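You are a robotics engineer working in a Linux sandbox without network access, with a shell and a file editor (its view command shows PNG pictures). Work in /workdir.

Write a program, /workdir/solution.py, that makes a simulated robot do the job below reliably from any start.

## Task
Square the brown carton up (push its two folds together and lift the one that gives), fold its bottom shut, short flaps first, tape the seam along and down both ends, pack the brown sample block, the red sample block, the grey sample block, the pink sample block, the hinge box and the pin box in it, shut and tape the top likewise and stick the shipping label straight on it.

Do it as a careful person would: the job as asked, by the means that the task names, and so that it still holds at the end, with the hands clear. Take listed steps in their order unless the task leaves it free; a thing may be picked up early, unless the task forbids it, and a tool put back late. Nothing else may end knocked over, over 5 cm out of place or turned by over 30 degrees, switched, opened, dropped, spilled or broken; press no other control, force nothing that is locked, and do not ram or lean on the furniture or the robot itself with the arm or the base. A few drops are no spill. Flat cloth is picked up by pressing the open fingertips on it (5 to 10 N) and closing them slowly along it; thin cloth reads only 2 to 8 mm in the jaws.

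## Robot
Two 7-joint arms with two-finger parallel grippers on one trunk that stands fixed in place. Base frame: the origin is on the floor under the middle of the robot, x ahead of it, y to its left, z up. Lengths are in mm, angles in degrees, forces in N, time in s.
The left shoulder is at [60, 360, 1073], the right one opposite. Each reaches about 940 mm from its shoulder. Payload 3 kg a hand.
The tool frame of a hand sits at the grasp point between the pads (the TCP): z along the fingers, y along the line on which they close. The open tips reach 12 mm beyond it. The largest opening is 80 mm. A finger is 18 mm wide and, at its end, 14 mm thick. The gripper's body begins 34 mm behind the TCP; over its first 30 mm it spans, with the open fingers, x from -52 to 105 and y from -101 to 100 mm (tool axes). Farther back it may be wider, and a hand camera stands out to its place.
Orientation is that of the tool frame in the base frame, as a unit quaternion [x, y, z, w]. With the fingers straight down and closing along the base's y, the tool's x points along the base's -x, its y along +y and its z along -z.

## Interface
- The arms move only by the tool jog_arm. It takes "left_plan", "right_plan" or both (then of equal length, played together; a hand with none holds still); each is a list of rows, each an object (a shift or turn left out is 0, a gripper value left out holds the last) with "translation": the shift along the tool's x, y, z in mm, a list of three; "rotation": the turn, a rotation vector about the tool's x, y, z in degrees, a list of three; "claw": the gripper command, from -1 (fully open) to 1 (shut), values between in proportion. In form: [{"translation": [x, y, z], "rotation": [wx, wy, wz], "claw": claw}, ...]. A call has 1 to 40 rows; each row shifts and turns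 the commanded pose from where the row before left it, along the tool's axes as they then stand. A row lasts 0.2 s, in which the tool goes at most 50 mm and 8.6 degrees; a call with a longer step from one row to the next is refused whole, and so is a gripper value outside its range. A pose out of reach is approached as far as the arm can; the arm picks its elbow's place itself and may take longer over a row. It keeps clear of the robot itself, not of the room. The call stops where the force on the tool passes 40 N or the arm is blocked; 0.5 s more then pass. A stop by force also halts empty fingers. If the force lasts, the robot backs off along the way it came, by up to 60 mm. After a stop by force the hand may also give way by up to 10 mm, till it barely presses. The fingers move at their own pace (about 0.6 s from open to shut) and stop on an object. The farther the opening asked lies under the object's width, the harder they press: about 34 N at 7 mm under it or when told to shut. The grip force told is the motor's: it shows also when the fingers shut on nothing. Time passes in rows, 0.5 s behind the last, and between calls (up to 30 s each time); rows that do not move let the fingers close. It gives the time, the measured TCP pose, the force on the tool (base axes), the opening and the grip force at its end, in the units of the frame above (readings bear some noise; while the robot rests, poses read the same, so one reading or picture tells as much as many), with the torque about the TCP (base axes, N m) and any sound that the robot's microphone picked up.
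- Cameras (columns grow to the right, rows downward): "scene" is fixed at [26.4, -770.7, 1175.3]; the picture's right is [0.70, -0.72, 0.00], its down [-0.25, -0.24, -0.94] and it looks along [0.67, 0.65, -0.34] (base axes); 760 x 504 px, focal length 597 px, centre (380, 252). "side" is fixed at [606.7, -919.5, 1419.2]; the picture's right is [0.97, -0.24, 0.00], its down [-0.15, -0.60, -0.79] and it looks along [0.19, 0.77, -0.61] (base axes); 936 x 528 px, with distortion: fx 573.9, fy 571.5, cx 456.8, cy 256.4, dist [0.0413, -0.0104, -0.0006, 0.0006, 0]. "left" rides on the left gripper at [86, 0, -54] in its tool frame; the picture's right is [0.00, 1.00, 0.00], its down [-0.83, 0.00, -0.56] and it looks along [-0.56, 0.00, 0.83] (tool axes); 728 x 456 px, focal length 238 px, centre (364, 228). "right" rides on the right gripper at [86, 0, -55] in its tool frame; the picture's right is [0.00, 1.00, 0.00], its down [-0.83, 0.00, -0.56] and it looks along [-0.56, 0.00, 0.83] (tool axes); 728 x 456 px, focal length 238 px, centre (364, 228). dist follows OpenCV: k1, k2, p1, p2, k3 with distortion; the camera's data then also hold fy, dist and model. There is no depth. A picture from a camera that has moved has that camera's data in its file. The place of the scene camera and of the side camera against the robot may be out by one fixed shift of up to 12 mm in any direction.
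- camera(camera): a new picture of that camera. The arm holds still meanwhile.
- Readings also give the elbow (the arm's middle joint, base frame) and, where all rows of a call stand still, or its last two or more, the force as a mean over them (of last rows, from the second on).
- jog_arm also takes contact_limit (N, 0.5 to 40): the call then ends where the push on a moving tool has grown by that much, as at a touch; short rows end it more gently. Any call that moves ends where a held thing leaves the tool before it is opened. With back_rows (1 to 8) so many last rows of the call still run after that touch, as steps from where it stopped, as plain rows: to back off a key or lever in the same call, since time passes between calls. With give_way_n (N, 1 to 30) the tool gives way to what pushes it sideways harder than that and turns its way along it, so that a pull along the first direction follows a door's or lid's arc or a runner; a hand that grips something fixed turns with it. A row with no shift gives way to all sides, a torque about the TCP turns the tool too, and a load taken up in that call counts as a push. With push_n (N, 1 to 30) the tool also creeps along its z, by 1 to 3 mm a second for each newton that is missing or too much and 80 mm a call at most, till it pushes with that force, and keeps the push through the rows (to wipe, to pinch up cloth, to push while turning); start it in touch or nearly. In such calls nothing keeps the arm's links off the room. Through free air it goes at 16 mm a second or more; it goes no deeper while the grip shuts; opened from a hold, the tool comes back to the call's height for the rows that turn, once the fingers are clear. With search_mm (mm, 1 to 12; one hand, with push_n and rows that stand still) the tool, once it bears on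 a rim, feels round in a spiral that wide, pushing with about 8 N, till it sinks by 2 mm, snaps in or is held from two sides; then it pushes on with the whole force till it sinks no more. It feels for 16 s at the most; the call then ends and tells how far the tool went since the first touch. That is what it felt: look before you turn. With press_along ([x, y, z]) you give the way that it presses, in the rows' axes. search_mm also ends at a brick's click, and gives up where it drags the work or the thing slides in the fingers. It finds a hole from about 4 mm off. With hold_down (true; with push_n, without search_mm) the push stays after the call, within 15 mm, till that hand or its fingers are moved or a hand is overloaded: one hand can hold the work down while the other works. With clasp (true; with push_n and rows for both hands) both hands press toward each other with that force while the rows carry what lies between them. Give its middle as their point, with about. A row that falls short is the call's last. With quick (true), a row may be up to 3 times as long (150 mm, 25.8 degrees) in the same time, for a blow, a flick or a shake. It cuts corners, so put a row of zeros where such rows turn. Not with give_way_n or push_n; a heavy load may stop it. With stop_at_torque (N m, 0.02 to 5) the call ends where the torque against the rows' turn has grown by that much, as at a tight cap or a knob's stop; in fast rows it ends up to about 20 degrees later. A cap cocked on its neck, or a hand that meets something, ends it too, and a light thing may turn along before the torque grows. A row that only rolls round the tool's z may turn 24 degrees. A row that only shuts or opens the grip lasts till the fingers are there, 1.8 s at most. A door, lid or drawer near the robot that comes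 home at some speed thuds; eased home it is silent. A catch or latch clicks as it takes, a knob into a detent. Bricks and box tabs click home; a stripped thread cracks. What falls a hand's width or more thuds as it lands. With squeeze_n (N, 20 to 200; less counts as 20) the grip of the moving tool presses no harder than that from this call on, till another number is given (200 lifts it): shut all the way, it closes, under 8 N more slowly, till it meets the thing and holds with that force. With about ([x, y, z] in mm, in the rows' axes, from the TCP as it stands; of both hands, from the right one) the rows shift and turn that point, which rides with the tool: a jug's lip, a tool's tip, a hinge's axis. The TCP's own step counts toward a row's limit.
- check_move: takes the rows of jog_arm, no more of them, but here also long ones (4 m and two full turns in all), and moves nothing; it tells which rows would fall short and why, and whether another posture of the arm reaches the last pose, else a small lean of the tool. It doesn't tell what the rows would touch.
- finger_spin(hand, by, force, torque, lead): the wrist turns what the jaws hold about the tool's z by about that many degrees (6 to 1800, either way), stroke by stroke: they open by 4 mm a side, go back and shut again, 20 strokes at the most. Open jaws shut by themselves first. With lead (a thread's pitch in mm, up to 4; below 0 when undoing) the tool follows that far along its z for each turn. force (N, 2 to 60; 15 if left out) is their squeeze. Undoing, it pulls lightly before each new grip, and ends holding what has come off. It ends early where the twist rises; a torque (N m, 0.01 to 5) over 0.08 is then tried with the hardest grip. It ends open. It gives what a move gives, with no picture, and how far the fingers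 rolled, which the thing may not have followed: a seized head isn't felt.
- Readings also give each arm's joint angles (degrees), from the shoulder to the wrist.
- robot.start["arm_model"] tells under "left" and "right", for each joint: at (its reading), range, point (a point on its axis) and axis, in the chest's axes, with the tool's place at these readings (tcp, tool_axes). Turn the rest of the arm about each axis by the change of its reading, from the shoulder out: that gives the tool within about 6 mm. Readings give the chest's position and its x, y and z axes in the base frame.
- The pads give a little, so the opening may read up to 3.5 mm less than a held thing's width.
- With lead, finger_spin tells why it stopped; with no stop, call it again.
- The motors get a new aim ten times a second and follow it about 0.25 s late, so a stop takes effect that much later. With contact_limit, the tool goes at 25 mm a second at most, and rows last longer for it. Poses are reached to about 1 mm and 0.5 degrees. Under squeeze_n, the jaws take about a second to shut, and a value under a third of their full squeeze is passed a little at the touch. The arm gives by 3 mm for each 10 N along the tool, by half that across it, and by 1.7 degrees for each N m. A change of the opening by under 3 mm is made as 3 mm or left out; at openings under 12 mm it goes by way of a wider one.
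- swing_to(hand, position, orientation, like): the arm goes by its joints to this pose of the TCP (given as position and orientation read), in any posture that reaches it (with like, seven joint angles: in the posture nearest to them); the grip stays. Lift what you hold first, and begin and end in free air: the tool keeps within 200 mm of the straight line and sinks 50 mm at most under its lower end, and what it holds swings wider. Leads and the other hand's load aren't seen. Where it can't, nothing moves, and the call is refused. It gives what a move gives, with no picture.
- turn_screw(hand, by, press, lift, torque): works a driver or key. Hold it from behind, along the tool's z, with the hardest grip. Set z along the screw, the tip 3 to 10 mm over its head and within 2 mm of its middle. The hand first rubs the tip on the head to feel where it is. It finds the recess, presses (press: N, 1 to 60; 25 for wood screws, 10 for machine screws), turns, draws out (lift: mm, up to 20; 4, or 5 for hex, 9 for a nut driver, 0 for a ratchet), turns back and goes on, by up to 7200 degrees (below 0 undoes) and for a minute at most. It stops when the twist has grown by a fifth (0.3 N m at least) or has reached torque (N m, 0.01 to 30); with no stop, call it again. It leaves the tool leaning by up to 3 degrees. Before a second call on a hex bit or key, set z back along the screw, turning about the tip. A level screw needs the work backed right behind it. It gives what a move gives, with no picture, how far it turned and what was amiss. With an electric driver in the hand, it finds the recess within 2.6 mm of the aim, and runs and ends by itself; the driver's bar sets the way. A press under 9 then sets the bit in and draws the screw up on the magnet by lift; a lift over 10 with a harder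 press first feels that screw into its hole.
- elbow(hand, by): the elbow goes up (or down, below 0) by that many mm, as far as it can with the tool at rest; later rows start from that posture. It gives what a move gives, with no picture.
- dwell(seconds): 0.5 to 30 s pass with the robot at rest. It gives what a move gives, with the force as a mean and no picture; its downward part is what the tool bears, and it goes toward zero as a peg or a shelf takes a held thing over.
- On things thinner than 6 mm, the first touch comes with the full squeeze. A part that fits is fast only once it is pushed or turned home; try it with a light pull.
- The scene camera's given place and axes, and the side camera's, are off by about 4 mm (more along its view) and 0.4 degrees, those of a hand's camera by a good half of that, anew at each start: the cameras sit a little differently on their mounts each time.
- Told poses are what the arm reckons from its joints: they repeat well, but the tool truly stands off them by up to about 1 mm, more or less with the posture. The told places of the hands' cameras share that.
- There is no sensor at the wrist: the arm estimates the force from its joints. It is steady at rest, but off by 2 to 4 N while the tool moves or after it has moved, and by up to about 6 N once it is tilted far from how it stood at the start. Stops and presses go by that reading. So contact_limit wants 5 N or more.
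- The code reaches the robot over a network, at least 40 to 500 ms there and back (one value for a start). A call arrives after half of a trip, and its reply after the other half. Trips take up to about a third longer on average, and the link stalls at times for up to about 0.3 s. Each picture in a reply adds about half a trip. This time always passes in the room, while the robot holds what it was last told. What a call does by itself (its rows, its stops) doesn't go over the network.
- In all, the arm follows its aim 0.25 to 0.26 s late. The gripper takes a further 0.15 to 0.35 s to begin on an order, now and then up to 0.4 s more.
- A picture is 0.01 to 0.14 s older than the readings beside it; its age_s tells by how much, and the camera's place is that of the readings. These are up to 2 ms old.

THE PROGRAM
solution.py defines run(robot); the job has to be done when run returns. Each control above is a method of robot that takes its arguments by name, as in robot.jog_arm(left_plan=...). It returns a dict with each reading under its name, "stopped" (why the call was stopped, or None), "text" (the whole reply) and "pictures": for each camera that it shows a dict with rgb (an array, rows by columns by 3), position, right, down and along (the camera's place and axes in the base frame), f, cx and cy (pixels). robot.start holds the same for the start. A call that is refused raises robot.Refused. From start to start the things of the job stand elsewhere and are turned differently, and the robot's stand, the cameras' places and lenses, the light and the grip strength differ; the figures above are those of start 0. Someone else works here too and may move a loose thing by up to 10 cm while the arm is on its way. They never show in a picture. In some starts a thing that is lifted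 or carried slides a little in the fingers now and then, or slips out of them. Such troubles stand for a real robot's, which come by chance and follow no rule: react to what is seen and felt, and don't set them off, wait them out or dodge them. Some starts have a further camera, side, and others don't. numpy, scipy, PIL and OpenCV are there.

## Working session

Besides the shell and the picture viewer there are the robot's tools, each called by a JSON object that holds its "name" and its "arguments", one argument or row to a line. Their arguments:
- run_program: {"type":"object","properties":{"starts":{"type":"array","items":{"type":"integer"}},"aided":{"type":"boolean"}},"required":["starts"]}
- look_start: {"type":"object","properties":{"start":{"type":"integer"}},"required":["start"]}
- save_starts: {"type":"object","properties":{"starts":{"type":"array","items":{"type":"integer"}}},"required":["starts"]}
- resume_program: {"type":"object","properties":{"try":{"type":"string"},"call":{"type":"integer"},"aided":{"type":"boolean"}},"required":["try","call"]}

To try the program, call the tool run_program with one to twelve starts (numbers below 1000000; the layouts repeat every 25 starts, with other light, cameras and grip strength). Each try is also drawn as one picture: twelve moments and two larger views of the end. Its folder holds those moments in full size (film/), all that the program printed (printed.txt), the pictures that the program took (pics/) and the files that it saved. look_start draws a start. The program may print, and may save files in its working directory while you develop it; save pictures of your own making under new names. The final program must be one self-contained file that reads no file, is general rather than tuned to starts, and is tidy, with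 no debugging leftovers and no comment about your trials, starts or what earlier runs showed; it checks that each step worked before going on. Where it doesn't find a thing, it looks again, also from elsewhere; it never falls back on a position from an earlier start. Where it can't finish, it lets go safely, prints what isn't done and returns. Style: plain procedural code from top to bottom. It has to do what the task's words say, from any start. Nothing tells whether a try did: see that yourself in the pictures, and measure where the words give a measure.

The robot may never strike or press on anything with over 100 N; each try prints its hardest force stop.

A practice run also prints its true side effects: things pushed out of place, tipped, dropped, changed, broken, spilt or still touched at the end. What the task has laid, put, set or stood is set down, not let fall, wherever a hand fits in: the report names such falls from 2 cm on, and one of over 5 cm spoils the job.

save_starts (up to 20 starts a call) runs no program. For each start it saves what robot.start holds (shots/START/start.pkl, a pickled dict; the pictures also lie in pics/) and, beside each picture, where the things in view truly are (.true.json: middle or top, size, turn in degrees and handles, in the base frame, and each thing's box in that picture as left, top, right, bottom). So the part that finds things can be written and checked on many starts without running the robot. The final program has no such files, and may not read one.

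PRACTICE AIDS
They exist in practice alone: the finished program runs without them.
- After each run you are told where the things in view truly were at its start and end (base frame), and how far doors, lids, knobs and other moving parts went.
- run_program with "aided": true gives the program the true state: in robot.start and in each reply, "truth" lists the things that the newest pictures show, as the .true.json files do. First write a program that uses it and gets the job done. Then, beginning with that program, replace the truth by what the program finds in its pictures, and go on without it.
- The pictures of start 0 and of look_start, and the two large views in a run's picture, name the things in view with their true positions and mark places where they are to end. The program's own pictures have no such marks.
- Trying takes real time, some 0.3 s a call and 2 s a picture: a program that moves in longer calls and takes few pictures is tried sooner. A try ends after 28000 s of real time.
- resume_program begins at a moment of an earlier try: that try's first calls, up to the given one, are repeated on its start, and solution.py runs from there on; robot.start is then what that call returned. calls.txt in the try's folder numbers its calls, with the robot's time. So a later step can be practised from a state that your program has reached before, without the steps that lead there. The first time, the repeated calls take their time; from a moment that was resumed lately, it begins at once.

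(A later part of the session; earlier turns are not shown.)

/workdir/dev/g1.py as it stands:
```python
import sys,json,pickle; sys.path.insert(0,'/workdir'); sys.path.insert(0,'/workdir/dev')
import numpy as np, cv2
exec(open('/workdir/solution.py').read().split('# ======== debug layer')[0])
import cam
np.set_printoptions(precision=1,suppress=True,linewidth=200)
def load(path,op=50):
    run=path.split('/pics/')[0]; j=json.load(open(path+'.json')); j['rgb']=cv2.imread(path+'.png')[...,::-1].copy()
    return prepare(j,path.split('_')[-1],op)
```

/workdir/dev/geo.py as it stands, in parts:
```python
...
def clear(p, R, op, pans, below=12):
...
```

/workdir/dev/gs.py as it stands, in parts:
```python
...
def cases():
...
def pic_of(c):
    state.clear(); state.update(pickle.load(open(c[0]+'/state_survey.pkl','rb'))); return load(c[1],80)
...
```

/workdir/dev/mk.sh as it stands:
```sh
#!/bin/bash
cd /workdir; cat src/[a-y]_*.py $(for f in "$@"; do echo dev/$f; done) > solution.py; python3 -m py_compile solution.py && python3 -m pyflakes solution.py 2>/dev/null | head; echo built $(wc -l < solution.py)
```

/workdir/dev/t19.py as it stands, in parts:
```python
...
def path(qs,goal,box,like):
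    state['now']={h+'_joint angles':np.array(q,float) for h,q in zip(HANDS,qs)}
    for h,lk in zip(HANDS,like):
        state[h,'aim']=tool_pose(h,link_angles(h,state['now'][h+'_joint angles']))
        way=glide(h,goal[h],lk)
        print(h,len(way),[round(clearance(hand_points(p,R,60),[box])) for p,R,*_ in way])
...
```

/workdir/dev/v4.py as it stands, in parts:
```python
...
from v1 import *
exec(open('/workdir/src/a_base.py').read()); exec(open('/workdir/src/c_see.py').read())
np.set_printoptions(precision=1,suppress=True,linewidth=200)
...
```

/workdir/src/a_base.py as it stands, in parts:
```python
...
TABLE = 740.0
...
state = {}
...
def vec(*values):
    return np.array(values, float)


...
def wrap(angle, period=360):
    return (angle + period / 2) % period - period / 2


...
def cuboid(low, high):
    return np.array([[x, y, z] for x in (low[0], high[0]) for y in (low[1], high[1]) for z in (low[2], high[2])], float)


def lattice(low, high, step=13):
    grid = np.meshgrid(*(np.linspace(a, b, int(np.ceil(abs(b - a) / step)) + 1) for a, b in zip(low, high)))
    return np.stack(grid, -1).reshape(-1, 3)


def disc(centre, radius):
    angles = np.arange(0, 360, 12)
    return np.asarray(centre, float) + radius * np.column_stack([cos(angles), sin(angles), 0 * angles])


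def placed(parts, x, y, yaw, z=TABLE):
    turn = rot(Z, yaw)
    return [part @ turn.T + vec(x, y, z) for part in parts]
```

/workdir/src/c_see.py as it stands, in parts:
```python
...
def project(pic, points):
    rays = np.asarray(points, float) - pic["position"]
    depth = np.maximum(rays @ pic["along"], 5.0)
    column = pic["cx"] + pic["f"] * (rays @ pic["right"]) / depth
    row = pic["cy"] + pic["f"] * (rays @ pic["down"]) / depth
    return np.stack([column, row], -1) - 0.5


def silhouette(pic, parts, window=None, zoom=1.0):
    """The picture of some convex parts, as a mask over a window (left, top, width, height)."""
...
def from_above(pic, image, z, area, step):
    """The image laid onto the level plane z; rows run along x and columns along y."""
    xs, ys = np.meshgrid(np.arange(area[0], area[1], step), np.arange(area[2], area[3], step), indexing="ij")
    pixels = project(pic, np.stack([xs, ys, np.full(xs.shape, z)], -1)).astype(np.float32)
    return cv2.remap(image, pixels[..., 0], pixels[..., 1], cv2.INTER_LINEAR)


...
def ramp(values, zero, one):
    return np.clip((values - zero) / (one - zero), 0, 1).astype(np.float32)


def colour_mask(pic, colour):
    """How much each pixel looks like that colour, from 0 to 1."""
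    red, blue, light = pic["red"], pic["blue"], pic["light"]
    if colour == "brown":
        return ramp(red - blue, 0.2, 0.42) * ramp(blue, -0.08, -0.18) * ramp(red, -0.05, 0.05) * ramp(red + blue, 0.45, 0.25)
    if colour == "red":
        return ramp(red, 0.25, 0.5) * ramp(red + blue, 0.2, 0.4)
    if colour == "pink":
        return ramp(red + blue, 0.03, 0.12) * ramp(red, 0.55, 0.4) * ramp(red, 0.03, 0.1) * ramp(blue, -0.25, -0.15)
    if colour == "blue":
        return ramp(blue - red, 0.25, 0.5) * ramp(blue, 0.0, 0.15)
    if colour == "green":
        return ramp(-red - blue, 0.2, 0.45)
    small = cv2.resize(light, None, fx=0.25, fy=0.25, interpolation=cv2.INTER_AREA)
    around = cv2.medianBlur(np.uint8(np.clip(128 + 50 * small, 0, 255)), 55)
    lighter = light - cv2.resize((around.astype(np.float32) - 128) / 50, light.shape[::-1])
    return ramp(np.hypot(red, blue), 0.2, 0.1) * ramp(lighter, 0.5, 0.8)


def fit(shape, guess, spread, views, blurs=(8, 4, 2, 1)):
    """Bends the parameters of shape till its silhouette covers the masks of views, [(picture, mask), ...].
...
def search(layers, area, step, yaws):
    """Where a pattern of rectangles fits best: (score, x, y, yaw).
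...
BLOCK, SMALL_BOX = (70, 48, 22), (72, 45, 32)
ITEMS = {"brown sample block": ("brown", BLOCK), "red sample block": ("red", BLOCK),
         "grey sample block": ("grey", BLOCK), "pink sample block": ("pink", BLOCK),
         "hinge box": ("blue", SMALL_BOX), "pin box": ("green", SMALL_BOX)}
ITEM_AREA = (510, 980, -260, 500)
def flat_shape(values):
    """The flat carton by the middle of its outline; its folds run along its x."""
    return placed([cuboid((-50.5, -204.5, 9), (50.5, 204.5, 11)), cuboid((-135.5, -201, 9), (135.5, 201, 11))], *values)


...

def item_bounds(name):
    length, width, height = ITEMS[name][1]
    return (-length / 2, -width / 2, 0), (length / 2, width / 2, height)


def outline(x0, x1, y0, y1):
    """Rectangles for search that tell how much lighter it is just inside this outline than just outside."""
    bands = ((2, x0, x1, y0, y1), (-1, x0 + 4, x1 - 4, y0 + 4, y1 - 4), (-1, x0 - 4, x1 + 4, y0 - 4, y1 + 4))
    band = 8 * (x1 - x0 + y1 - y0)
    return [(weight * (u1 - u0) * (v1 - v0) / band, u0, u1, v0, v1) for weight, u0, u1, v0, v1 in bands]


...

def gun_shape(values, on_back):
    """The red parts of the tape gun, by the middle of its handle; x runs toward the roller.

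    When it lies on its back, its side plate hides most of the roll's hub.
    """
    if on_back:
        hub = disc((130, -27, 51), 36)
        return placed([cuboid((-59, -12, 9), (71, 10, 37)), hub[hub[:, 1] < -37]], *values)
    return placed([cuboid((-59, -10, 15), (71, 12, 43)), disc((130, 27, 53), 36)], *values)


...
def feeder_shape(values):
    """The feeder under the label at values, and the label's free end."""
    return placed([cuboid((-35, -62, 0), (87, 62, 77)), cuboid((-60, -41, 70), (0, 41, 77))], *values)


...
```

View /tmp/m.png

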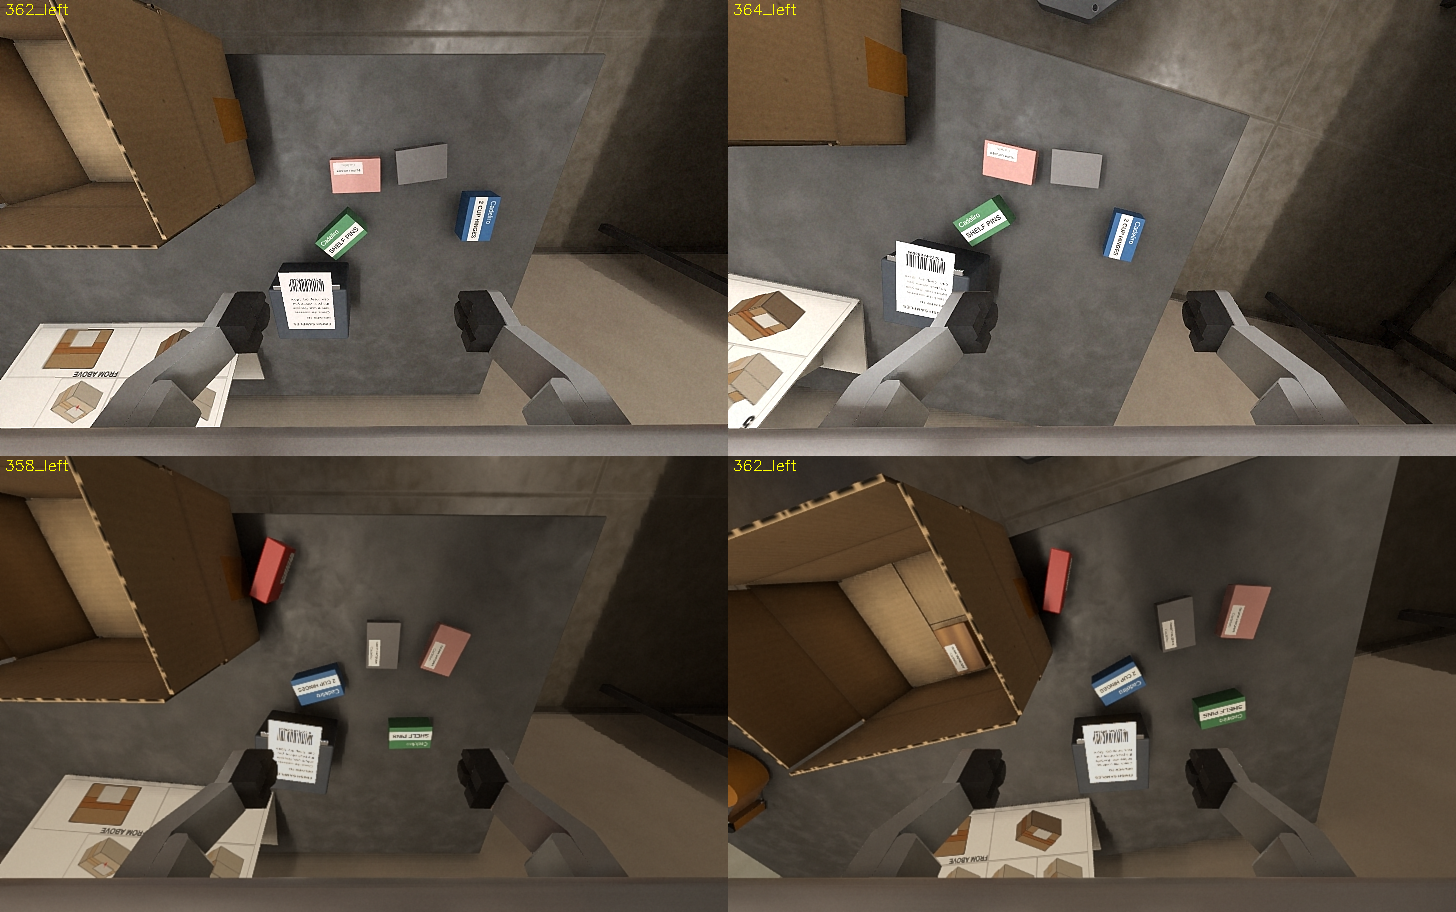

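```bash
cd /workdir && cat > dev/p3.py <<'E'
exec(open('/workdir/dev/gs.py').read().split("if __name__")[0])
runs=sorted(glob.glob('/workdir/runs/0[678]*_start*'))
seen={}
for run in runs:
    if os.path.exists(run+'/state_survey.pkl'): seen[run.split('start')[1]]=run
for st,run in sorted(seen.items(),key=lambda a:int(a[0])):
    state.clear(); state.update(pickle.load(open(run+'/state_survey.pkl','rb')))
    fs=sorted(glob.glob(run+'/pics/*_left.png'))[1:4]; o=[]
    for f in fs:
        p=load(f[:-4],80); pl=state['items']['grey sample block']
        def g(k,pts):
            px=np.round(project(p,placed([pts],*pl)[0])).astype(int); px=np.clip(px,0,(727,455)); return np.median(p[k][px[:,1],px[:,0]],axis=0)
        top=lattice((-30,0,22),(30,20,22),4); ring=np.vstack([disc((0,0,0),r) for r in (55,60)])
        o.append(f"{g('light',top):.2f}/{g('light',ring):.2f} R{g('rgb',top)[0]:.0f}")
    print(st,' | '.join(o))
E
python3 dev/p3.py; cat dev/gs3.py; cat dev/stubs.py; grep -n "item" src/e_gun.py src/g_square.py src/h_flaps.py src/l_label.py
```

```text
0 0.45/0.02 R124 | 0.44/0.01 R122 | 0.44/-0.00 R124
1 0.44/0.03 R168 | 0.47/0.09 R174 | 0.41/-0.03 R164
2 0.28/-0.05 R148 | 0.44/0.07 R171 | 0.07/-0.27 R120
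3 0.49/0.05 R126 | 0.44/0.01 R119 | 0.53/0.02 R131
4 0.51/0.06 R149 | 0.44/-0.02 R140 | 0.55/0.01 R155
5 0.35/-0.01 R119 | 0.45/0.05 R131 | 0.31/-0.08 R114
6 0.53/0.05 R100 | 0.37/-0.13 R84 | 0.32/-0.18 R80
7 0.50/0.14 R195 | 0.45/0.08 R186 | 0.46/0.05 R186
8 0.35/-0.01 R118 | 0.33/-0.04 R116 | 0.32/-0.12 R114
9 0.44/0.04 R124 | 0.45/0.07 R126 | 0.55/0.12 R139
10 0.53/0.12 R149 | 0.48/0.06 R142 | 0.35/-0.12 R124
11 0.40/0.01 R119 | 0.44/0.07 R124 | 0.47/0.04 R129
12 0.48/0.05 R132 | 0.40/-0.02 R122 | 0.41/-0.06 R122
13 0.43/0.01 R142 | 0.50/0.08 R152 | 0.40/-0.02 R139
14 0.45/0.08 R193 | 0.39/0.02 R181 | 0.52/0.10 R207
15 0.49/0.08 R123 | 0.38/-0.01 R110 | 0.30/-0.12 R102
16 0.53/0.03 R161 | 0.52/0.07 R160 | 0.06/-0.35 R101
17 0.44/0.02 R166 | 0.34/-0.07 R150 | 0.31/-0.10 R145
18 0.50/0.05 R175 | 0.38/-0.06 R155 | 0.39/-0.13 R156
19 0.44/0.04 R148 | 0.45/0.07 R150 | 0.48/0.10 R154
20 0.45/0.08 R143 | 0.42/0.03 R139 | 0.38/-0.04 R133
21 0.52/0.09 R132 | 0.49/0.06 R128 | 0.38/-0.10 R114
22 0.34/-0.02 R124 | 0.43/0.04 R136 | 0.06/-0.28 R92
23 0.20/-0.12 R152 | 0.17/-0.17 R148 | -0.04/-0.37 R119
24 0.51/0.07 R149 | 0.44/0.01 R138 | 0.39/-0.06 R132
exec(open('/workdir/dev/gs.py').read().split("if __name__")[0])
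from multiprocessing import Pool
cv2.setNumThreads(1); np.set_printoptions(precision=2)
N='grey sample block'
def job(c):
    p=pic_of(c); v,q=see_item(p,N,ITEM_AREA)
    h=dict(p,free=p['free']*(silhouette(p, placed([cuboid((-45,-34,0),(45,34,24))], *c[2])) == 0))
    return q,np.linalg.norm(v[:2]-c[2][:2]),abs(wrap(v[2]-c[2][2],180)),see_item(h,N,ITEM_AREA)[1]
def near(run):
    if not os.path.exists(run+'/state_survey.pkl'): return []
    state.clear(); state.update(pickle.load(open(run+'/state_survey.pkl','rb'))); out=[]
    for f in sorted(glob.glob(run+'/pics/*_left.json'))[4:]:
        j=json.load(open(f))
        if not (895<j['position'][2]<925 and j['along'][2]<-0.8): continue
        p=load(f[:-5],80); turn=np.column_stack([p[k] for k in AXES])@np.array([MOUNT[k] for k in AXES]); tcp=p['position']-turn@MOUNT['position']
        yaw=np.degrees(np.arctan2(-turn[1,0],-turn[0,0])); g=tcp+15.5*rot(Z,yaw)[:,0]
        v,q=max((see_item_near(p,N,vec(g[0],g[1],yaw+d)) for d in (0,90)),key=lambda r:r[1])
        out.append(f"{q:.2f}"+(f"({np.linalg.norm(v[:2]-g[:2]):.0f},{wrap(v[2]-yaw,90):.0f})" if q>0.3 else ''))
    return [run[-11:]]+out
with Pool(2) as pool:
    R=np.array(pool.map(job,cases())); print(np.percentile(R,[0,5,50,95,100],axis=0))
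    for o in pool.map(near,sorted(glob.glob('/workdir/runs/07[78]_start*'))): print(' '.join(o))
import os
_survey = S.survey
def survey():
    _survey()
    S.see_gun = lambda pic: (S.state['gun'], 1)
    if os.environ.get('BACK'): S.state['gun'][3] = 1
    S.see_flat_carton = lambda pic: ((S.vec(*S.SQUARING_PLACE[:2], 3) if flat.pop() else S.state['carton']), 1)
    S._see_carton = lambda pics, guess, upper, lower, lying=False: (S.vec(*guess[:4], *upper), 1)
    S.see_item = lambda pic, name, area: (S.state['items'][name].copy(), 1)
    S.see_item_near = lambda pic, name, guess: (S.state['items'][name].copy(), 1)
    S.see_label = lambda pic, *a: (S.vec(*S.state['carton'][:2], S.state['carton'][2] + 90), 1) if a else (S.state['label'], 1 if 'find_label' in [f.name for f in traceback.extract_stack()] else 0)
    S.dump = lambda *a: None
    S._handle = lambda: 150
flat = [1] * 20 + [0]
S.survey = survey
S.STEPS = ((S.STEPS[0][0], survey),) + S.STEPS[1:]
def MOCK_WIDTH(h, p):
    names = [f.name for f in traceback.extract_stack()]
    f = sys._getframe()
    while f and f.f_code.co_name != 'bring_item': f = f.f_back
    if f: return S.ITEMS[f.f_locals['name']][1][0 if f.f_locals['turn'] % 180 else 1]
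    return 22 if 'take_gun' in names else 0
S.MOCK_WIDTH = MOCK_WIDTH
S.peek = lambda *a: None
S.probe = lambda *a: None
S.watch_carton = lambda: S.vec(0, 0)
_tg = S.tape_is_whole
S.tape_is_whole = lambda: _tg() or True
```

```bash
cd /workdir && cat > dev/p4.py <<'E'
exec(open('/workdir/dev/gs.py').read().split("if __name__")[0])
from multiprocessing import Pool
cv2.setNumThreads(1); np.set_printoptions(precision=2)
def grey(pic,size,area,step,yaws,scale,cap):
    a,b=size[0]/2-1,size[1]/2-1
    images = np.minimum(pic["light"],cap), cv2.erode(pic["free"], np.ones((7, 7))), ramp(np.hypot(pic["red"], pic["blue"]), 0.08, 0.16)
    light, free, tinted = (from_above(pic, image, TABLE + size[2], area, step) for image in images)
    edges = np.tanh((light - cv2.GaussianBlur(light, (0, 0), 4 / step)) / scale) * free
    return search([(edges, outline(-a,a,-b,b)), (tinted, [(-2, 3-a, a-3, 3-b, b-3)])], area, step, yaws)
V=[(0.04,9),(0.08,9),(0.08,0.6)]
def job(c):
    p=pic_of(c); its=state['items']
    if len(c)>3: its=c[3]
    hide=lambda pl,m: silhouette(p, placed([cuboid((-36-m,-24-m,0),(36+m,24+m,32))], *pl)) == 0
    fr=p['free']*(silhouette(p, feeder_shape(state["label"])) == 0)
    if int(c[1][-8:-5])<30:
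        for n,pl in its.items():
            if n[0]!='g': fr=fr*hide(pl,0)
    out=[]
    for v in V:
        r=grey(dict(p,free=fr),BLOCK,ITEM_AREA,2,range(0,180,6),*v); h=dict(p,free=fr*hide(c[2],8))
        out+=[r[0],np.linalg.norm(r[1:3]-c[2][:2])]+[grey(h,s,ITEM_AREA,2,range(0,180,6),*v)[0] for s in (BLOCK,(70,22,48),(48,22,70))]
    return out
C=cases()[::2]
with Pool(2) as pool: R=np.array(pool.map(job,C))
print(len(C)); print(np.percentile(R,[0,5,50,95,100],axis=0))
state.clear(); state.update(pickle.load(open('runs/081_start19/state_survey.pkl','rb')))
for k in (362,364,366,368):
    p=load(f'runs/081_start19/pics/{k}_left',80); p['free']*=(silhouette(p, feeder_shape(state["label"])) == 0)
    print([np.array(grey(p,s,ITEM_AREA,2,range(0,180,6),*V[1])) for s in (BLOCK,(70,22,48),(48,22,70))])
E
time python3 dev/p4.py
```

```text
41
[[1.31 0.   0.57 0.58 0.59 1.17 0.   0.46 0.51 0.47 1.14 0.   0.5  0.51 0.47]
 [1.33 0.   0.58 0.65 0.65 1.17 0.   0.5  0.54 0.52 1.17 0.   0.51 0.54 0.52]
 [1.41 1.41 0.66 0.76 0.77 1.29 1.41 0.59 0.69 0.72 1.29 1.41 0.58 0.66 0.7 ]
 [1.56 2.24 0.82 1.19 0.89 1.45 2.24 0.71 1.12 0.79 1.48 2.24 0.71 1.06 0.79]
 [1.59 2.24 0.99 1.33 1.01 1.45 2.83 0.73 1.23 0.92 1.48 2.83 0.74 1.17 0.82]]
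[array([  1.34, 664.  , 190.  ,  96.  ]), array([  0.74, 734.  , 270.  ,   0.  ]), array([  0.7, 666. , 172. ,  96. ])]
[array([  1.36, 664.  , 190.  ,  96.  ]), array([  0.8, 738. , 274. ,   0. ]), array([  0.76, 942.  , -94.  , 150.  ])]
[array([  1.33, 664.  , 190.  ,  96.  ]), array([  0.82, 734.  , 266.  ,   0.  ]), array([  0.78, 646.  , 160.  ,  96.  ])]
[array([  1.33, 664.  , 190.  ,  96.  ]), array([  0.77, 640.  , 182.  ,  96.  ]), array([  0.73, 632.  , 184.  ,  96.  ])]
real	1m24.173s
user	2m25.485s
sys	0m1.518s
```

```bash
cd /workdir && python3 - <<'E'
import re
s=open('src/c_see.py').read()
a=s.index('def item_bounds(name):'); b=s.index('def gun_shape(')
new='''def stances(name):
    """An item's size along its x, y and z when it lies flat, stands on its side and stands on its end."""
    length, width, height = ITEMS[name][1]
    return (length, width, height), (length, height, width), (width, height, length)


def item_bounds(size):
    return (-size[0] / 2, -size[1] / 2, 0), (size[0] / 2, size[1] / 2, size[2])


def item_shape(size, values):
    return placed([cuboid(*item_bounds(size))], *values)


def see_grey_block(pic, size, area, step, yaws):
    """Finds the grey block by the edges of its top, which is only a little lighter than the table."""
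    a, b = size[0] / 2 - 1, size[1] / 2 - 1
    images = pic["light"], cv2.erode(pic["free"], np.ones((7, 7))), ramp(np.hypot(pic["red"], pic["blue"]), 0.08, 0.16)
    light, free, tinted = (from_above(pic, image, TABLE + size[2], area, step) for image in images)
    edges = np.tanh((light - cv2.GaussianBlur(light, (0, 0), 4 / step)) / 0.08) * free
    outline = [(weight * (a + k) * (b + k) / (4 * (a + b)), -a - k, a + k, -b - k, b + k) for weight, k in ((2, 0), (-1, -4), (-1, 4))]
    score, *values = search([(edges, outline), (tinted, [(-2, 3 - a, a - 3, 3 - b, b - 3)])], area, step, yaws)
    return vec(*values), float(ramp(np.array(score), 0.6, 1.3))


def see_item_near(pic, name, size, guess, blurs=(4, 2, 1)):
    """Fits an item of that size, with its white sticker, that is about at guess."""
    colour, (x, y, yaw) = ITEMS[name][0], guess
    if colour == "grey":
        return see_grey_block(pic, size, (x - 60, x + 60, y - 60, y + 60), 1, yaw + np.arange(-15, 16, 1.5))
    near = silhouette(pic, item_shape((size[0] + 6, size[1] - 2, size[2]), guess)) / np.float32(255)
    sticker = near * ramp(np.hypot(pic["red"], pic["blue"]), 0.3, 0.2) * ramp(pic["light"], 0.1, 0.4)
    return fit(lambda values: item_shape(size, values), guess, (8, 8, 12), [(pic, np.maximum(colour_mask(pic, colour), sticker))], blurs)


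def see_item(pic, name, size, others):
    """Finds an item of that size, which is neither the feeder nor one of the other shapes."""
    colour, a, b = ITEMS[name][0], size[0] / 2, size[1] / 2
    pic = dict(pic, free=pic["free"] * (silhouette(pic, feeder_shape(state["label"]) + others) == 0))
    if colour == "grey":
        return see_item_near(pic, name, size, see_grey_block(pic, size, ITEM_AREA, 2, range(0, 180, 6))[0])
    body = from_above(pic, colour_mask(pic, colour) * pic["free"], TABLE + 0.6 * size[2], ITEM_AREA, 3)
    score, *guess = search([(body, [(3, -a, a, -b, b), (-3, -a - 16, a + 16, -b - 16, b + 16)])], ITEM_AREA, 3, range(0, 180, 15))
    values, quality = see_item_near(pic, name, size, see_item_near(pic, name, size, guess, (8, 4))[0])
    return values, quality if score > 0.6 else 0


'''
s=s[:a]+new+s[b:]
s=s.replace('''        return ramp(red + blue, 0.03, 0.12) * ramp(red, 0.55, 0.4) * ramp(red, 0.03, 0.1) * ramp(blue, -0.25, -0.15)
''','''        tinted = ramp(red + blue, 0.03, 0.12) * ramp(red, 0.03, 0.1) * ramp(blue, -0.25, -0.15)
        glaring = ramp(pic["rgb"][..., 0].astype(np.float32), 220, 238) * ramp(blue, -0.1, -0.05)
        return np.maximum(tinted, glaring) * ramp(red, 0.55, 0.4)
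''')
open('src/c_see.py','w').write(s)
E
bash dev/mk.sh; cat > dev/p5.py <<'E'
exec(open('/workdir/dev/gs.py').read().split("if __name__")[0])
from multiprocessing import Pool
cv2.setNumThreads(1); np.set_printoptions(precision=2)
seen={}
for run in sorted(glob.glob('/workdir/runs/0[678]*_start*')):
    if os.path.exists(run+'/state_survey.pkl'): seen[run.split('start')[1]]=run
def job(a):
    st,run=a; state.clear(); state.update(pickle.load(open(run+'/state_survey.pkl','rb'))); its=state['items']
    if st=='23': its['pink sample block']=vec(723,-18,82)
    out=[]
    for f in sorted(glob.glob(run+'/pics/*_left.png'))[1:4]:
        p=load(f[:-4],80); row=[]
        for n in ITEMS:
            v,q=see_item(p,n,ITEMS[n][1],[]); row.append((q,np.linalg.norm(v[:2]-its[n][:2]),abs(wrap(v[2]-its[n][2],180))))
        out.append(row)
    return int(st),np.array(out)
with Pool(2) as pool: R=dict(pool.map(job,list(seen.items())))
for st in sorted(R):
    bad=[f"{list(ITEMS)[j][:5]}{i}:{R[st][i,j]}" for i in range(3) for j in range(6) if R[st][i,j,0]<0.7 or R[st][i,j,1]>3 or R[st][i,j,2]>3]
    if bad: print(st,' '.join(bad))
A=np.vstack(list(R.values())); print(np.percentile(A[...,0],[10,50],axis=0))
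E
time python3 dev/p5.py
```

```text
built 1756
0 brown2:[ -0.01 201.87  51.24] red s2:[ 0.61  2.2  20.8 ]
1 brown0:[  0.01 149.09  85.32] hinge0:[ 0.41  4.38 52.82] brown2:[ -0.01 141.81  81.36]
2 grey 1:[  1.   131.18  52.5 ] hinge1:[ 0.4  14.48 83.95]
3 hinge0:[ 0.58 16.72 78.94] hinge2:[ 0.42 17.23 68.27]
4 brown0:[ -0.04 153.38  30.78] brown2:[ -0.01 220.44  43.09]
5 pin b0:[ 0.37  2.6  58.89] brown1:[  0.4  466.55   8.88] pin b2:[ 0.31 11.4  82.81]
6 brown0:[ -0.01 299.62  54.  ] brown1:[  0.06 299.13  23.32]
7 hinge1:[ 0.4   5.36 57.78]
8 pink 1:[0.95 1.47 3.52]
9 brown2:[ -0.15 216.2    4.02]
10 hinge0:[ 0.44 14.99 68.41] hinge1:[ 0.54 18.14 76.79]
11 brown1:[0.69 0.79 5.09]
12 hinge0:[ 0.54 14.08 88.12] hinge1:[ 0.52 13.85 82.39] pin b2:[ 0.41  5.36 54.68]
14 brown0:[ -0.09 116.61  87.23] hinge0:[ 0.67 16.05 86.58] brown2:[ -0.03 198.64  31.96]
15 pin b0:[ 0.39  4.77 50.87]
17 brown0:[ -0.03 325.45  35.9 ] brown1:[  0.01 309.33  64.14] hinge2:[ 0.41  6.11 60.21] pin b2:[ 0.37  3.78 60.  ]
18 brown0:[ -0.05 304.3   60.9 ] red s0:[ 0.45  0.42 51.44]
20 brown0:[ -0.14 328.38  85.55]
23 brown0:[ -0.06 242.4   16.92] pink 0:[0.99 4.43 1.45] brown1:[ -0.08 245.32  30.09] pink 1:[0.95 3.47 0.91] pink 2:[1.   3.65 1.14]
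24 brown0:[ -0.04 219.31  77.53] pin b0:[ 0.47  5.94 53.54] pin b2:[ 0.38  6.39 61.87]
[[-0.03  0.94  1.    0.97  0.54  0.92]
 [ 0.99  0.97  1.    1.    0.99  1.  ]]
real	0m25.598s
user	0m48.352s
sys	0m0.266s
```

```bash
cd /workdir && python3 - <<'E'
s=open('src/c_see.py').read()
s=s.replace('''    body = from_above(pic, colour_mask(pic, colour) * pic["free"], TABLE + 0.6 * size[2], ITEM_AREA, 3)
''','''    body = from_above(pic, colour_mask(pic, colour) * pic["free"], TABLE + 0.6 * size[2], ITEM_AREA, 3)
    body = cv2.morphologyEx(body, cv2.MORPH_CLOSE, np.ones((8, 8)))
''').replace("np.ones((8, 8))","np.ones((9, 9))")
open('src/c_see.py','w').write(s)
s=open('dev/p5.py').read()
s=s.replace("ITEMS[n][1],[])","ITEMS[n][1],flat_shape(state['carton']))")
open('dev/p5.py','w').write(s)
E
bash dev/mk.sh; time python3 dev/p5.py
```

```text
built 1757
2 grey 1:[  1.   131.18  52.5 ]
8 hinge0:[ 0.57 12.65 84.03] hinge1:[ 0.53 12.31 79.14] hinge2:[ 0.56 14.04 86.16]
10 pin b0:[ 0.62  4.07 24.24]
11 pink 0:[  0.19 240.93  38.58] pink 2:[  0.22 244.43  38.82]
12 hinge0:[ 0.54 14.08 88.12]
14 brown2:[  0.   543.54  80.83]
20 pin b2:[ 0.45  5.7  51.78]
23 pink 0:[0.99 4.43 1.45] brown1:[  0.   404.68  83.46] pink 1:[0.96 3.43 0.87] pink 2:[1.   3.65 1.14]
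[[0.96 0.94 1.   0.96 0.95 0.94]
 [1.   0.98 1.   1.   0.99 1.  ]]
real	0m25.527s
user	0m48.758s
sys	0m0.260s
```

```bash
cd /workdir && python3 - <<'E'
s=open('src/c_see.py').read()
s=s.replace('''    score, *guess = search([(body, [(3, -a, a, -b, b), (-3, -a - 16, a + 16, -b - 16, b + 16)])], ITEM_AREA, 3, range(0, 180, 15))
    values, quality = see_item_near(pic, name, size, see_item_near(pic, name, size, guess, (8, 4))[0])
    return values, quality if score > 0.6 else 0
''','''    score, x, y, yaw = search([(body, [(3, -a, a, -b, b), (-3, -a - 16, a + 16, -b - 16, b + 16)])], ITEM_AREA, 3, range(0, 180, 15))
    guesses = [see_item_near(pic, name, size, (x, y, yaw + turn), (8, 4))[0] for turn in (0, 45, 90, 135)]
    values, quality = max((see_item_near(pic, name, size, guess) for guess in guesses), key=lambda found: found[1])
    return values, quality if score > 0.6 else 0
''')
open('src/c_see.py','w').write(s)
E
bash dev/mk.sh; time python3 dev/p5.py; cat > /tmp/a.py <<'E'
exec(open('/workdir/dev/gs.py').read().split("if __name__")[0])
ims=[]
for run,k,col in (('078_start11',1,'pink'),('081_start23',2,'brown'),('078_start14',3,'brown')):
    run='/workdir/runs/'+run; state.clear(); state.update(pickle.load(open(run+'/state_survey.pkl','rb')))
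    p=load(sorted(glob.glob(run+'/pics/*_left.png'))[k][:-4],80); print(see_item(p,col+' sample block',BLOCK,flat_shape(state['carton'])),state['items'][col+' sample block'])
    ims.append(np.hstack([p['rgb'][...,::-1],np.dstack([np.uint8(255*colour_mask(p,col))]*3)])[:380])
cv2.imwrite('/tmp/m.png',np.vstack(ims))
E
python3 /tmp/a.py
```

```text
built 1758
2 grey 1:[  1.   131.18  52.5 ]
8 pink 0:[1.   0.47 4.15]
11 pink 0:[  0.21 240.32  53.39] pink 2:[  0.23 244.38  61.86]
14 brown2:[  0.   529.64   9.64]
23 brown1:[  0.   409.15  44.64] pink 1:[0.96 3.47 0.65] pink 2:[1.   3.65 1.14]
[[0.96 0.94 1.   0.99 0.97 0.98]
 [1.   0.98 1.   1.   0.99 1.  ]]
(array([638.4,  56.9, 147.5]), np.float32(0.2082429)) [877.1  84.1  94.2]
(array([825.7, 457. , 138.7]), 0) [647.9  88.5 274.1]
(array([784.2, 493.3,  69.2]), 0) [632.5 -14.2  78.8]
real	0m39.110s
user	1m14.188s
sys	0m0.288s
```

View /tmp/m.png

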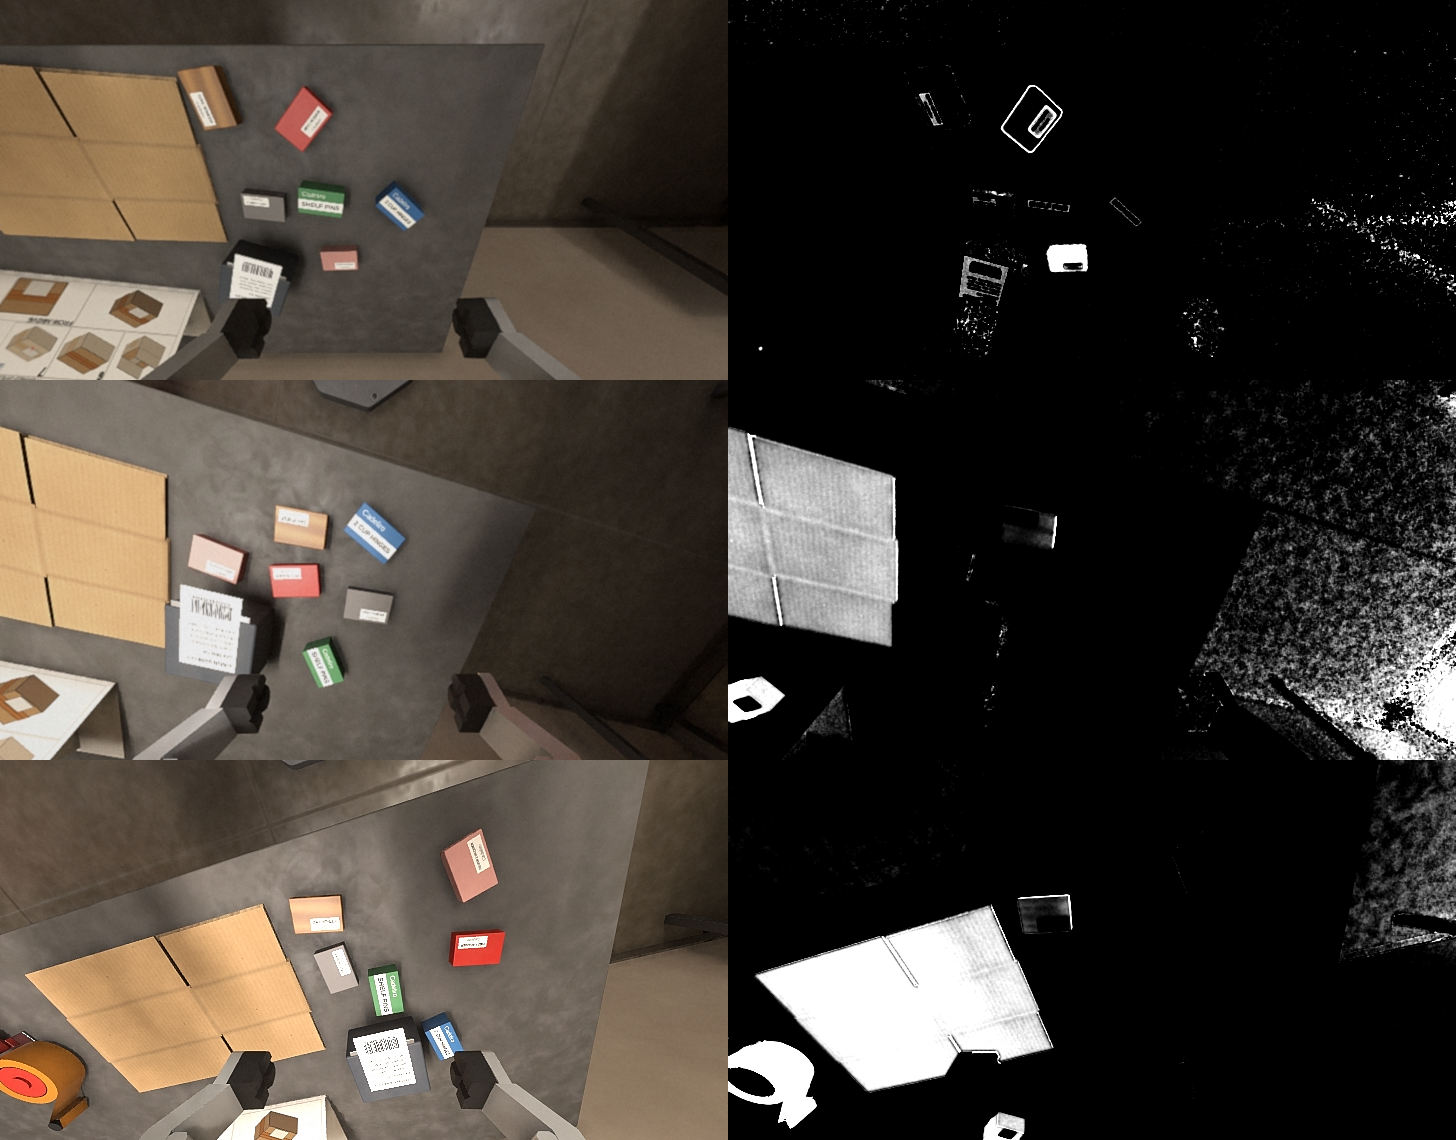

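```bash
cd /workdir && cat > /tmp/a.py <<'E'
exec(open('/workdir/dev/gs.py').read().split("if __name__")[0])
np.set_printoptions(precision=2)
for run in ('081_start23','078_start14','078_start7','078_start2','081_start18','077_start1'):
    run='/workdir/runs/'+run; state.clear(); state.update(pickle.load(open(run+'/state_survey.pkl','rb')))
    if run.endswith('23'): state['items']['pink sample block']=vec(724,-15,82)
    for f in sorted(glob.glob(run+'/pics/*_left.png'))[1:4]:
        p=load(f[:-4],80); o=[]
        for n in ('brown','pink','red'):
            px=np.round(project(p,placed([lattice((-30,0,22),(30,19,22),2)],*state['items'][n+' sample block'])[0])).astype(int); g=lambda k:p[k][px[:,1],px[:,0]]
            o.append(f"{n[0]} {np.median(g('rgb'),axis=0).astype(int)} r{np.percentile(g('red'),[10,90])} b{np.percentile(g('blue'),[10,90])}")
        print(run[-7:],' | '.join(o))
E
python3 /tmp/a.py
```

```text
start23 b [237 191 146] r[0.1  0.17] b[-0.21 -0.14] | p [248 225 211] r[0.01 0.03] b[0.01 0.02] | r [247 119 107] r[0.59 0.73] b[-0.03 -0.01]
start23 b [228 190 152] r[0.08 0.13] b[-0.16 -0.1 ] | p [235 210 196] r[0.03 0.04] b[0.01 0.02] | r [235 132 122] r[0.44 0.54] b[-0.    0.01]
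start23 b [196 148 105] r[0.18 0.26] b[-0.32 -0.2 ] | p [254 233 219] r[-0.    0.06] b[0.   0.01] | r [229  92  81] r[0.76 0.93] b[-0.06 -0.03]
start14 b [249 194 148] r[0.13 0.17] b[-0.21 -0.14] | p [255 196 175] r[0.16 0.17] b[-0.02 -0.02] | r [252  82  68] r[0.95 1.09] b[-0.11 -0.07]
start14 b [231 175 127] r[0.16 0.2 ] b[-0.26 -0.17] | p [251 192 173] r[0.16 0.18] b[-0.02 -0.01] | r [241  90  78] r[0.8  0.99] b[-0.07 -0.04]
start14 b [254 206 163] r[0.06 0.15] b[-0.17 -0.11] | p [212 147 128] r[0.26 0.28] b[-0.05 -0.04] | r [234  69  56] r[1.04 1.16] b[-0.14 -0.1 ]
_start7 b [226 172 116] r[0.21 0.23] b[-0.31 -0.25] | p [255 219 197] r[0.09 0.11] b[-0.01 -0.  ] | r [255 157 143] r[0.4  0.49] b[0.   0.02]
_start7 b [219 173 127] r[0.17 0.19] b[-0.22 -0.17] | p [255 212 191] r[0.12 0.14] b[-0.01 -0.  ] | r [255 143 129] r[0.5  0.54] b[-0.01  0.  ]
_start7 b [161 116  73] r[0.26 0.29] b[-0.37 -0.3 ] | p [238 178 158] r[0.22 0.25] b[-0.02 -0.01] | r [229 110  98] r[0.59 0.79] b[-0.02 -0.  ]
_start2 b [209 149  98] r[0.19 0.21] b[-0.29 -0.22] | p [255 194 169] r[0.12 0.14] b[-0.    0.01] | r [252 119 102] r[0.55 0.63] b[-0.02 -0.  ]
_start2 b [231 166 113] r[0.17 0.2 ] b[-0.27 -0.18] | p [255 209 183] r[0.05 0.06] b[0.   0.01] | r [255 127 109] r[0.49 0.6 ] b[-0.02  0.  ]
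_start2 b [137  90  54] r[0.26 0.29] b[-0.37 -0.3 ] | p [240 168 144] r[0.2  0.23] b[-0.02 -0.01] | r [250 134 117] r[0.44 0.55] b[-0.    0.01]
start18 b [222 176 138] r[0.17 0.18] b[-0.22 -0.16] | p [251 189 177] r[0.18 0.23] b[-0.02 -0.01] | r [244  96  87] r[0.8 0.9] b[-0.06 -0.05]
start18 b [194 151 114] r[0.18 0.2 ] b[-0.25 -0.19] | p [231 176 166] r[0.2  0.21] b[-0.02 -0.01] | r [219  91  84] r[0.75 0.82] b[-0.05 -0.03]
start18 b [196 153 118] r[0.17 0.21] b[-0.26 -0.17] | p [183 129 118] r[0.27 0.29] b[-0.04 -0.04] | r [232  94  85] r[0.78 0.91] b[-0.06 -0.04]
_start1 b [214 158 101] r[0.22 0.24] b[-0.35 -0.28] | p [248 186 163] r[0.21 0.24] b[-0.02 -0.01] | r [233  88  73] r[0.81 0.92] b[-0.07 -0.04]
_start1 b [219 159  97] r[0.23 0.25] b[-0.38 -0.32] | p [251 187 164] r[0.21 0.23] b[-0.02 -0.01] | r [246  92  76] r[0.84 0.93] b[-0.07 -0.05]
_start1 b [176 127  79] r[0.22 0.3 ] b[-0.4  -0.27] | p [219 157 134] r[0.25 0.27] b[-0.04 -0.02] | r [242  96  81] r[0.76 0.88] b[-0.05 -0.03]
```

```bash
cd /workdir && python3 - <<'E'
s=open('src/c_see.py').read()
a=s.index('    if colour == "brown":'); b=s.index('    if colour == "blue":')
s=s[:a]+'''    glaring = ramp(pic["rgb"][..., 0].astype(np.float32), 200, 225)
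    if colour == "brown":
        tinted = ramp(red - blue, 0.2, 0.42) * ramp(blue, -0.08, -0.18) * ramp(red, -0.05, 0.05)
        return np.maximum(tinted, glaring * ramp(blue, -0.04, -0.09)) * ramp(red + blue, 0.45, 0.25)
    if colour == "red":
        return ramp(red, 0.25, 0.5) * ramp(red + blue, 0.2, 0.4)
    if colour == "pink":
        tinted = ramp(red + blue, 0.03, 0.12) * ramp(red, 0.03, 0.1) * ramp(blue, -0.25, -0.15)
        return np.maximum(tinted, glaring * ramp(blue, -0.08, -0.04)) * ramp(red, 0.55, 0.4)
'''+s[b:]
s=s.replace('''    body = cv2.morphologyEx(body, cv2.MORPH_CLOSE, np.ones((9, 9)))
''','''    body = cv2.morphologyEx(cv2.medianBlur(body, 5), cv2.MORPH_CLOSE, np.ones((9, 9)))
''')
open('src/c_see.py','w').write(s)
E
bash dev/mk.sh; time python3 dev/p5.py; grep -n 'colour_mask' src/*.py | grep -v "^src/c_see"; ls runs/081_start23/*.pkl | head -3; cat dev/fits.py | head -30
```

```text
built 1759
2 grey 1:[  1.   131.18  52.5 ]
5 brown1:[  0.37 463.1   86.71]
8 pink 1:[0.96 1.86 3.46]
23 pink 2:[1.   3.59 1.24]
[[0.97 0.94 1.   0.99 0.97 0.98]
 [1.   0.98 1.   1.   0.99 1.  ]]
src/e_gun.py:17:    return (colour_mask(look("right"), "red")[5:40, 230:500] > 0.5).sum(1).mean()
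src/k_pack.py:31:    return fit(lambda place: carton_shape([*place, *values[2:]], SHUT), values[:2], (20, 20), [(pic, colour_mask(pic, "brown"))], (16, 8, 4))[0]
runs/081_start23/carton062.pkl
runs/081_start23/carton075.pkl
runs/081_start23/carton086.pkl
import pickle,glob,sys
exec(open('/workdir/solution.py').read().split('# ======== debug layer')[0])
np.set_printoptions(precision=1,suppress=True,linewidth=200)
for f in sorted(glob.glob(f'/workdir/runs/{sys.argv[1]}/carton*.pkl')):
    n=int(f[-7:-4])
    if len(sys.argv)>2 and not int(sys.argv[2])<=n<=int(sys.argv[3]): continue
    d=pickle.load(open(f,'rb')); v=d['v']; c=d['truth'].get('brown carton'); e=''
    if c:
        m,R=carton_pose(v,d['lying'],d['lower']); sd=R@vec(85*sin(v[3])+1.75,-85*cos(v[3]),0)
        e=f"err{R.T@min((m+k*sd-c['centre'] for k in (1,-1)),key=np.linalg.norm)} yaw{wrap(v[2]-c['yaw']-90,180):.0f}"
    end='bottom' if d['lower']==OPEN else 'top'
    print(n,v,f"q{d['q']:.2f}",e,[round(t['now']) for k,t in sorted(d['truth'].items()) if 'now' in t and end in k])
real	0m38.501s
user	1m13.015s
sys	0m0.589s
```

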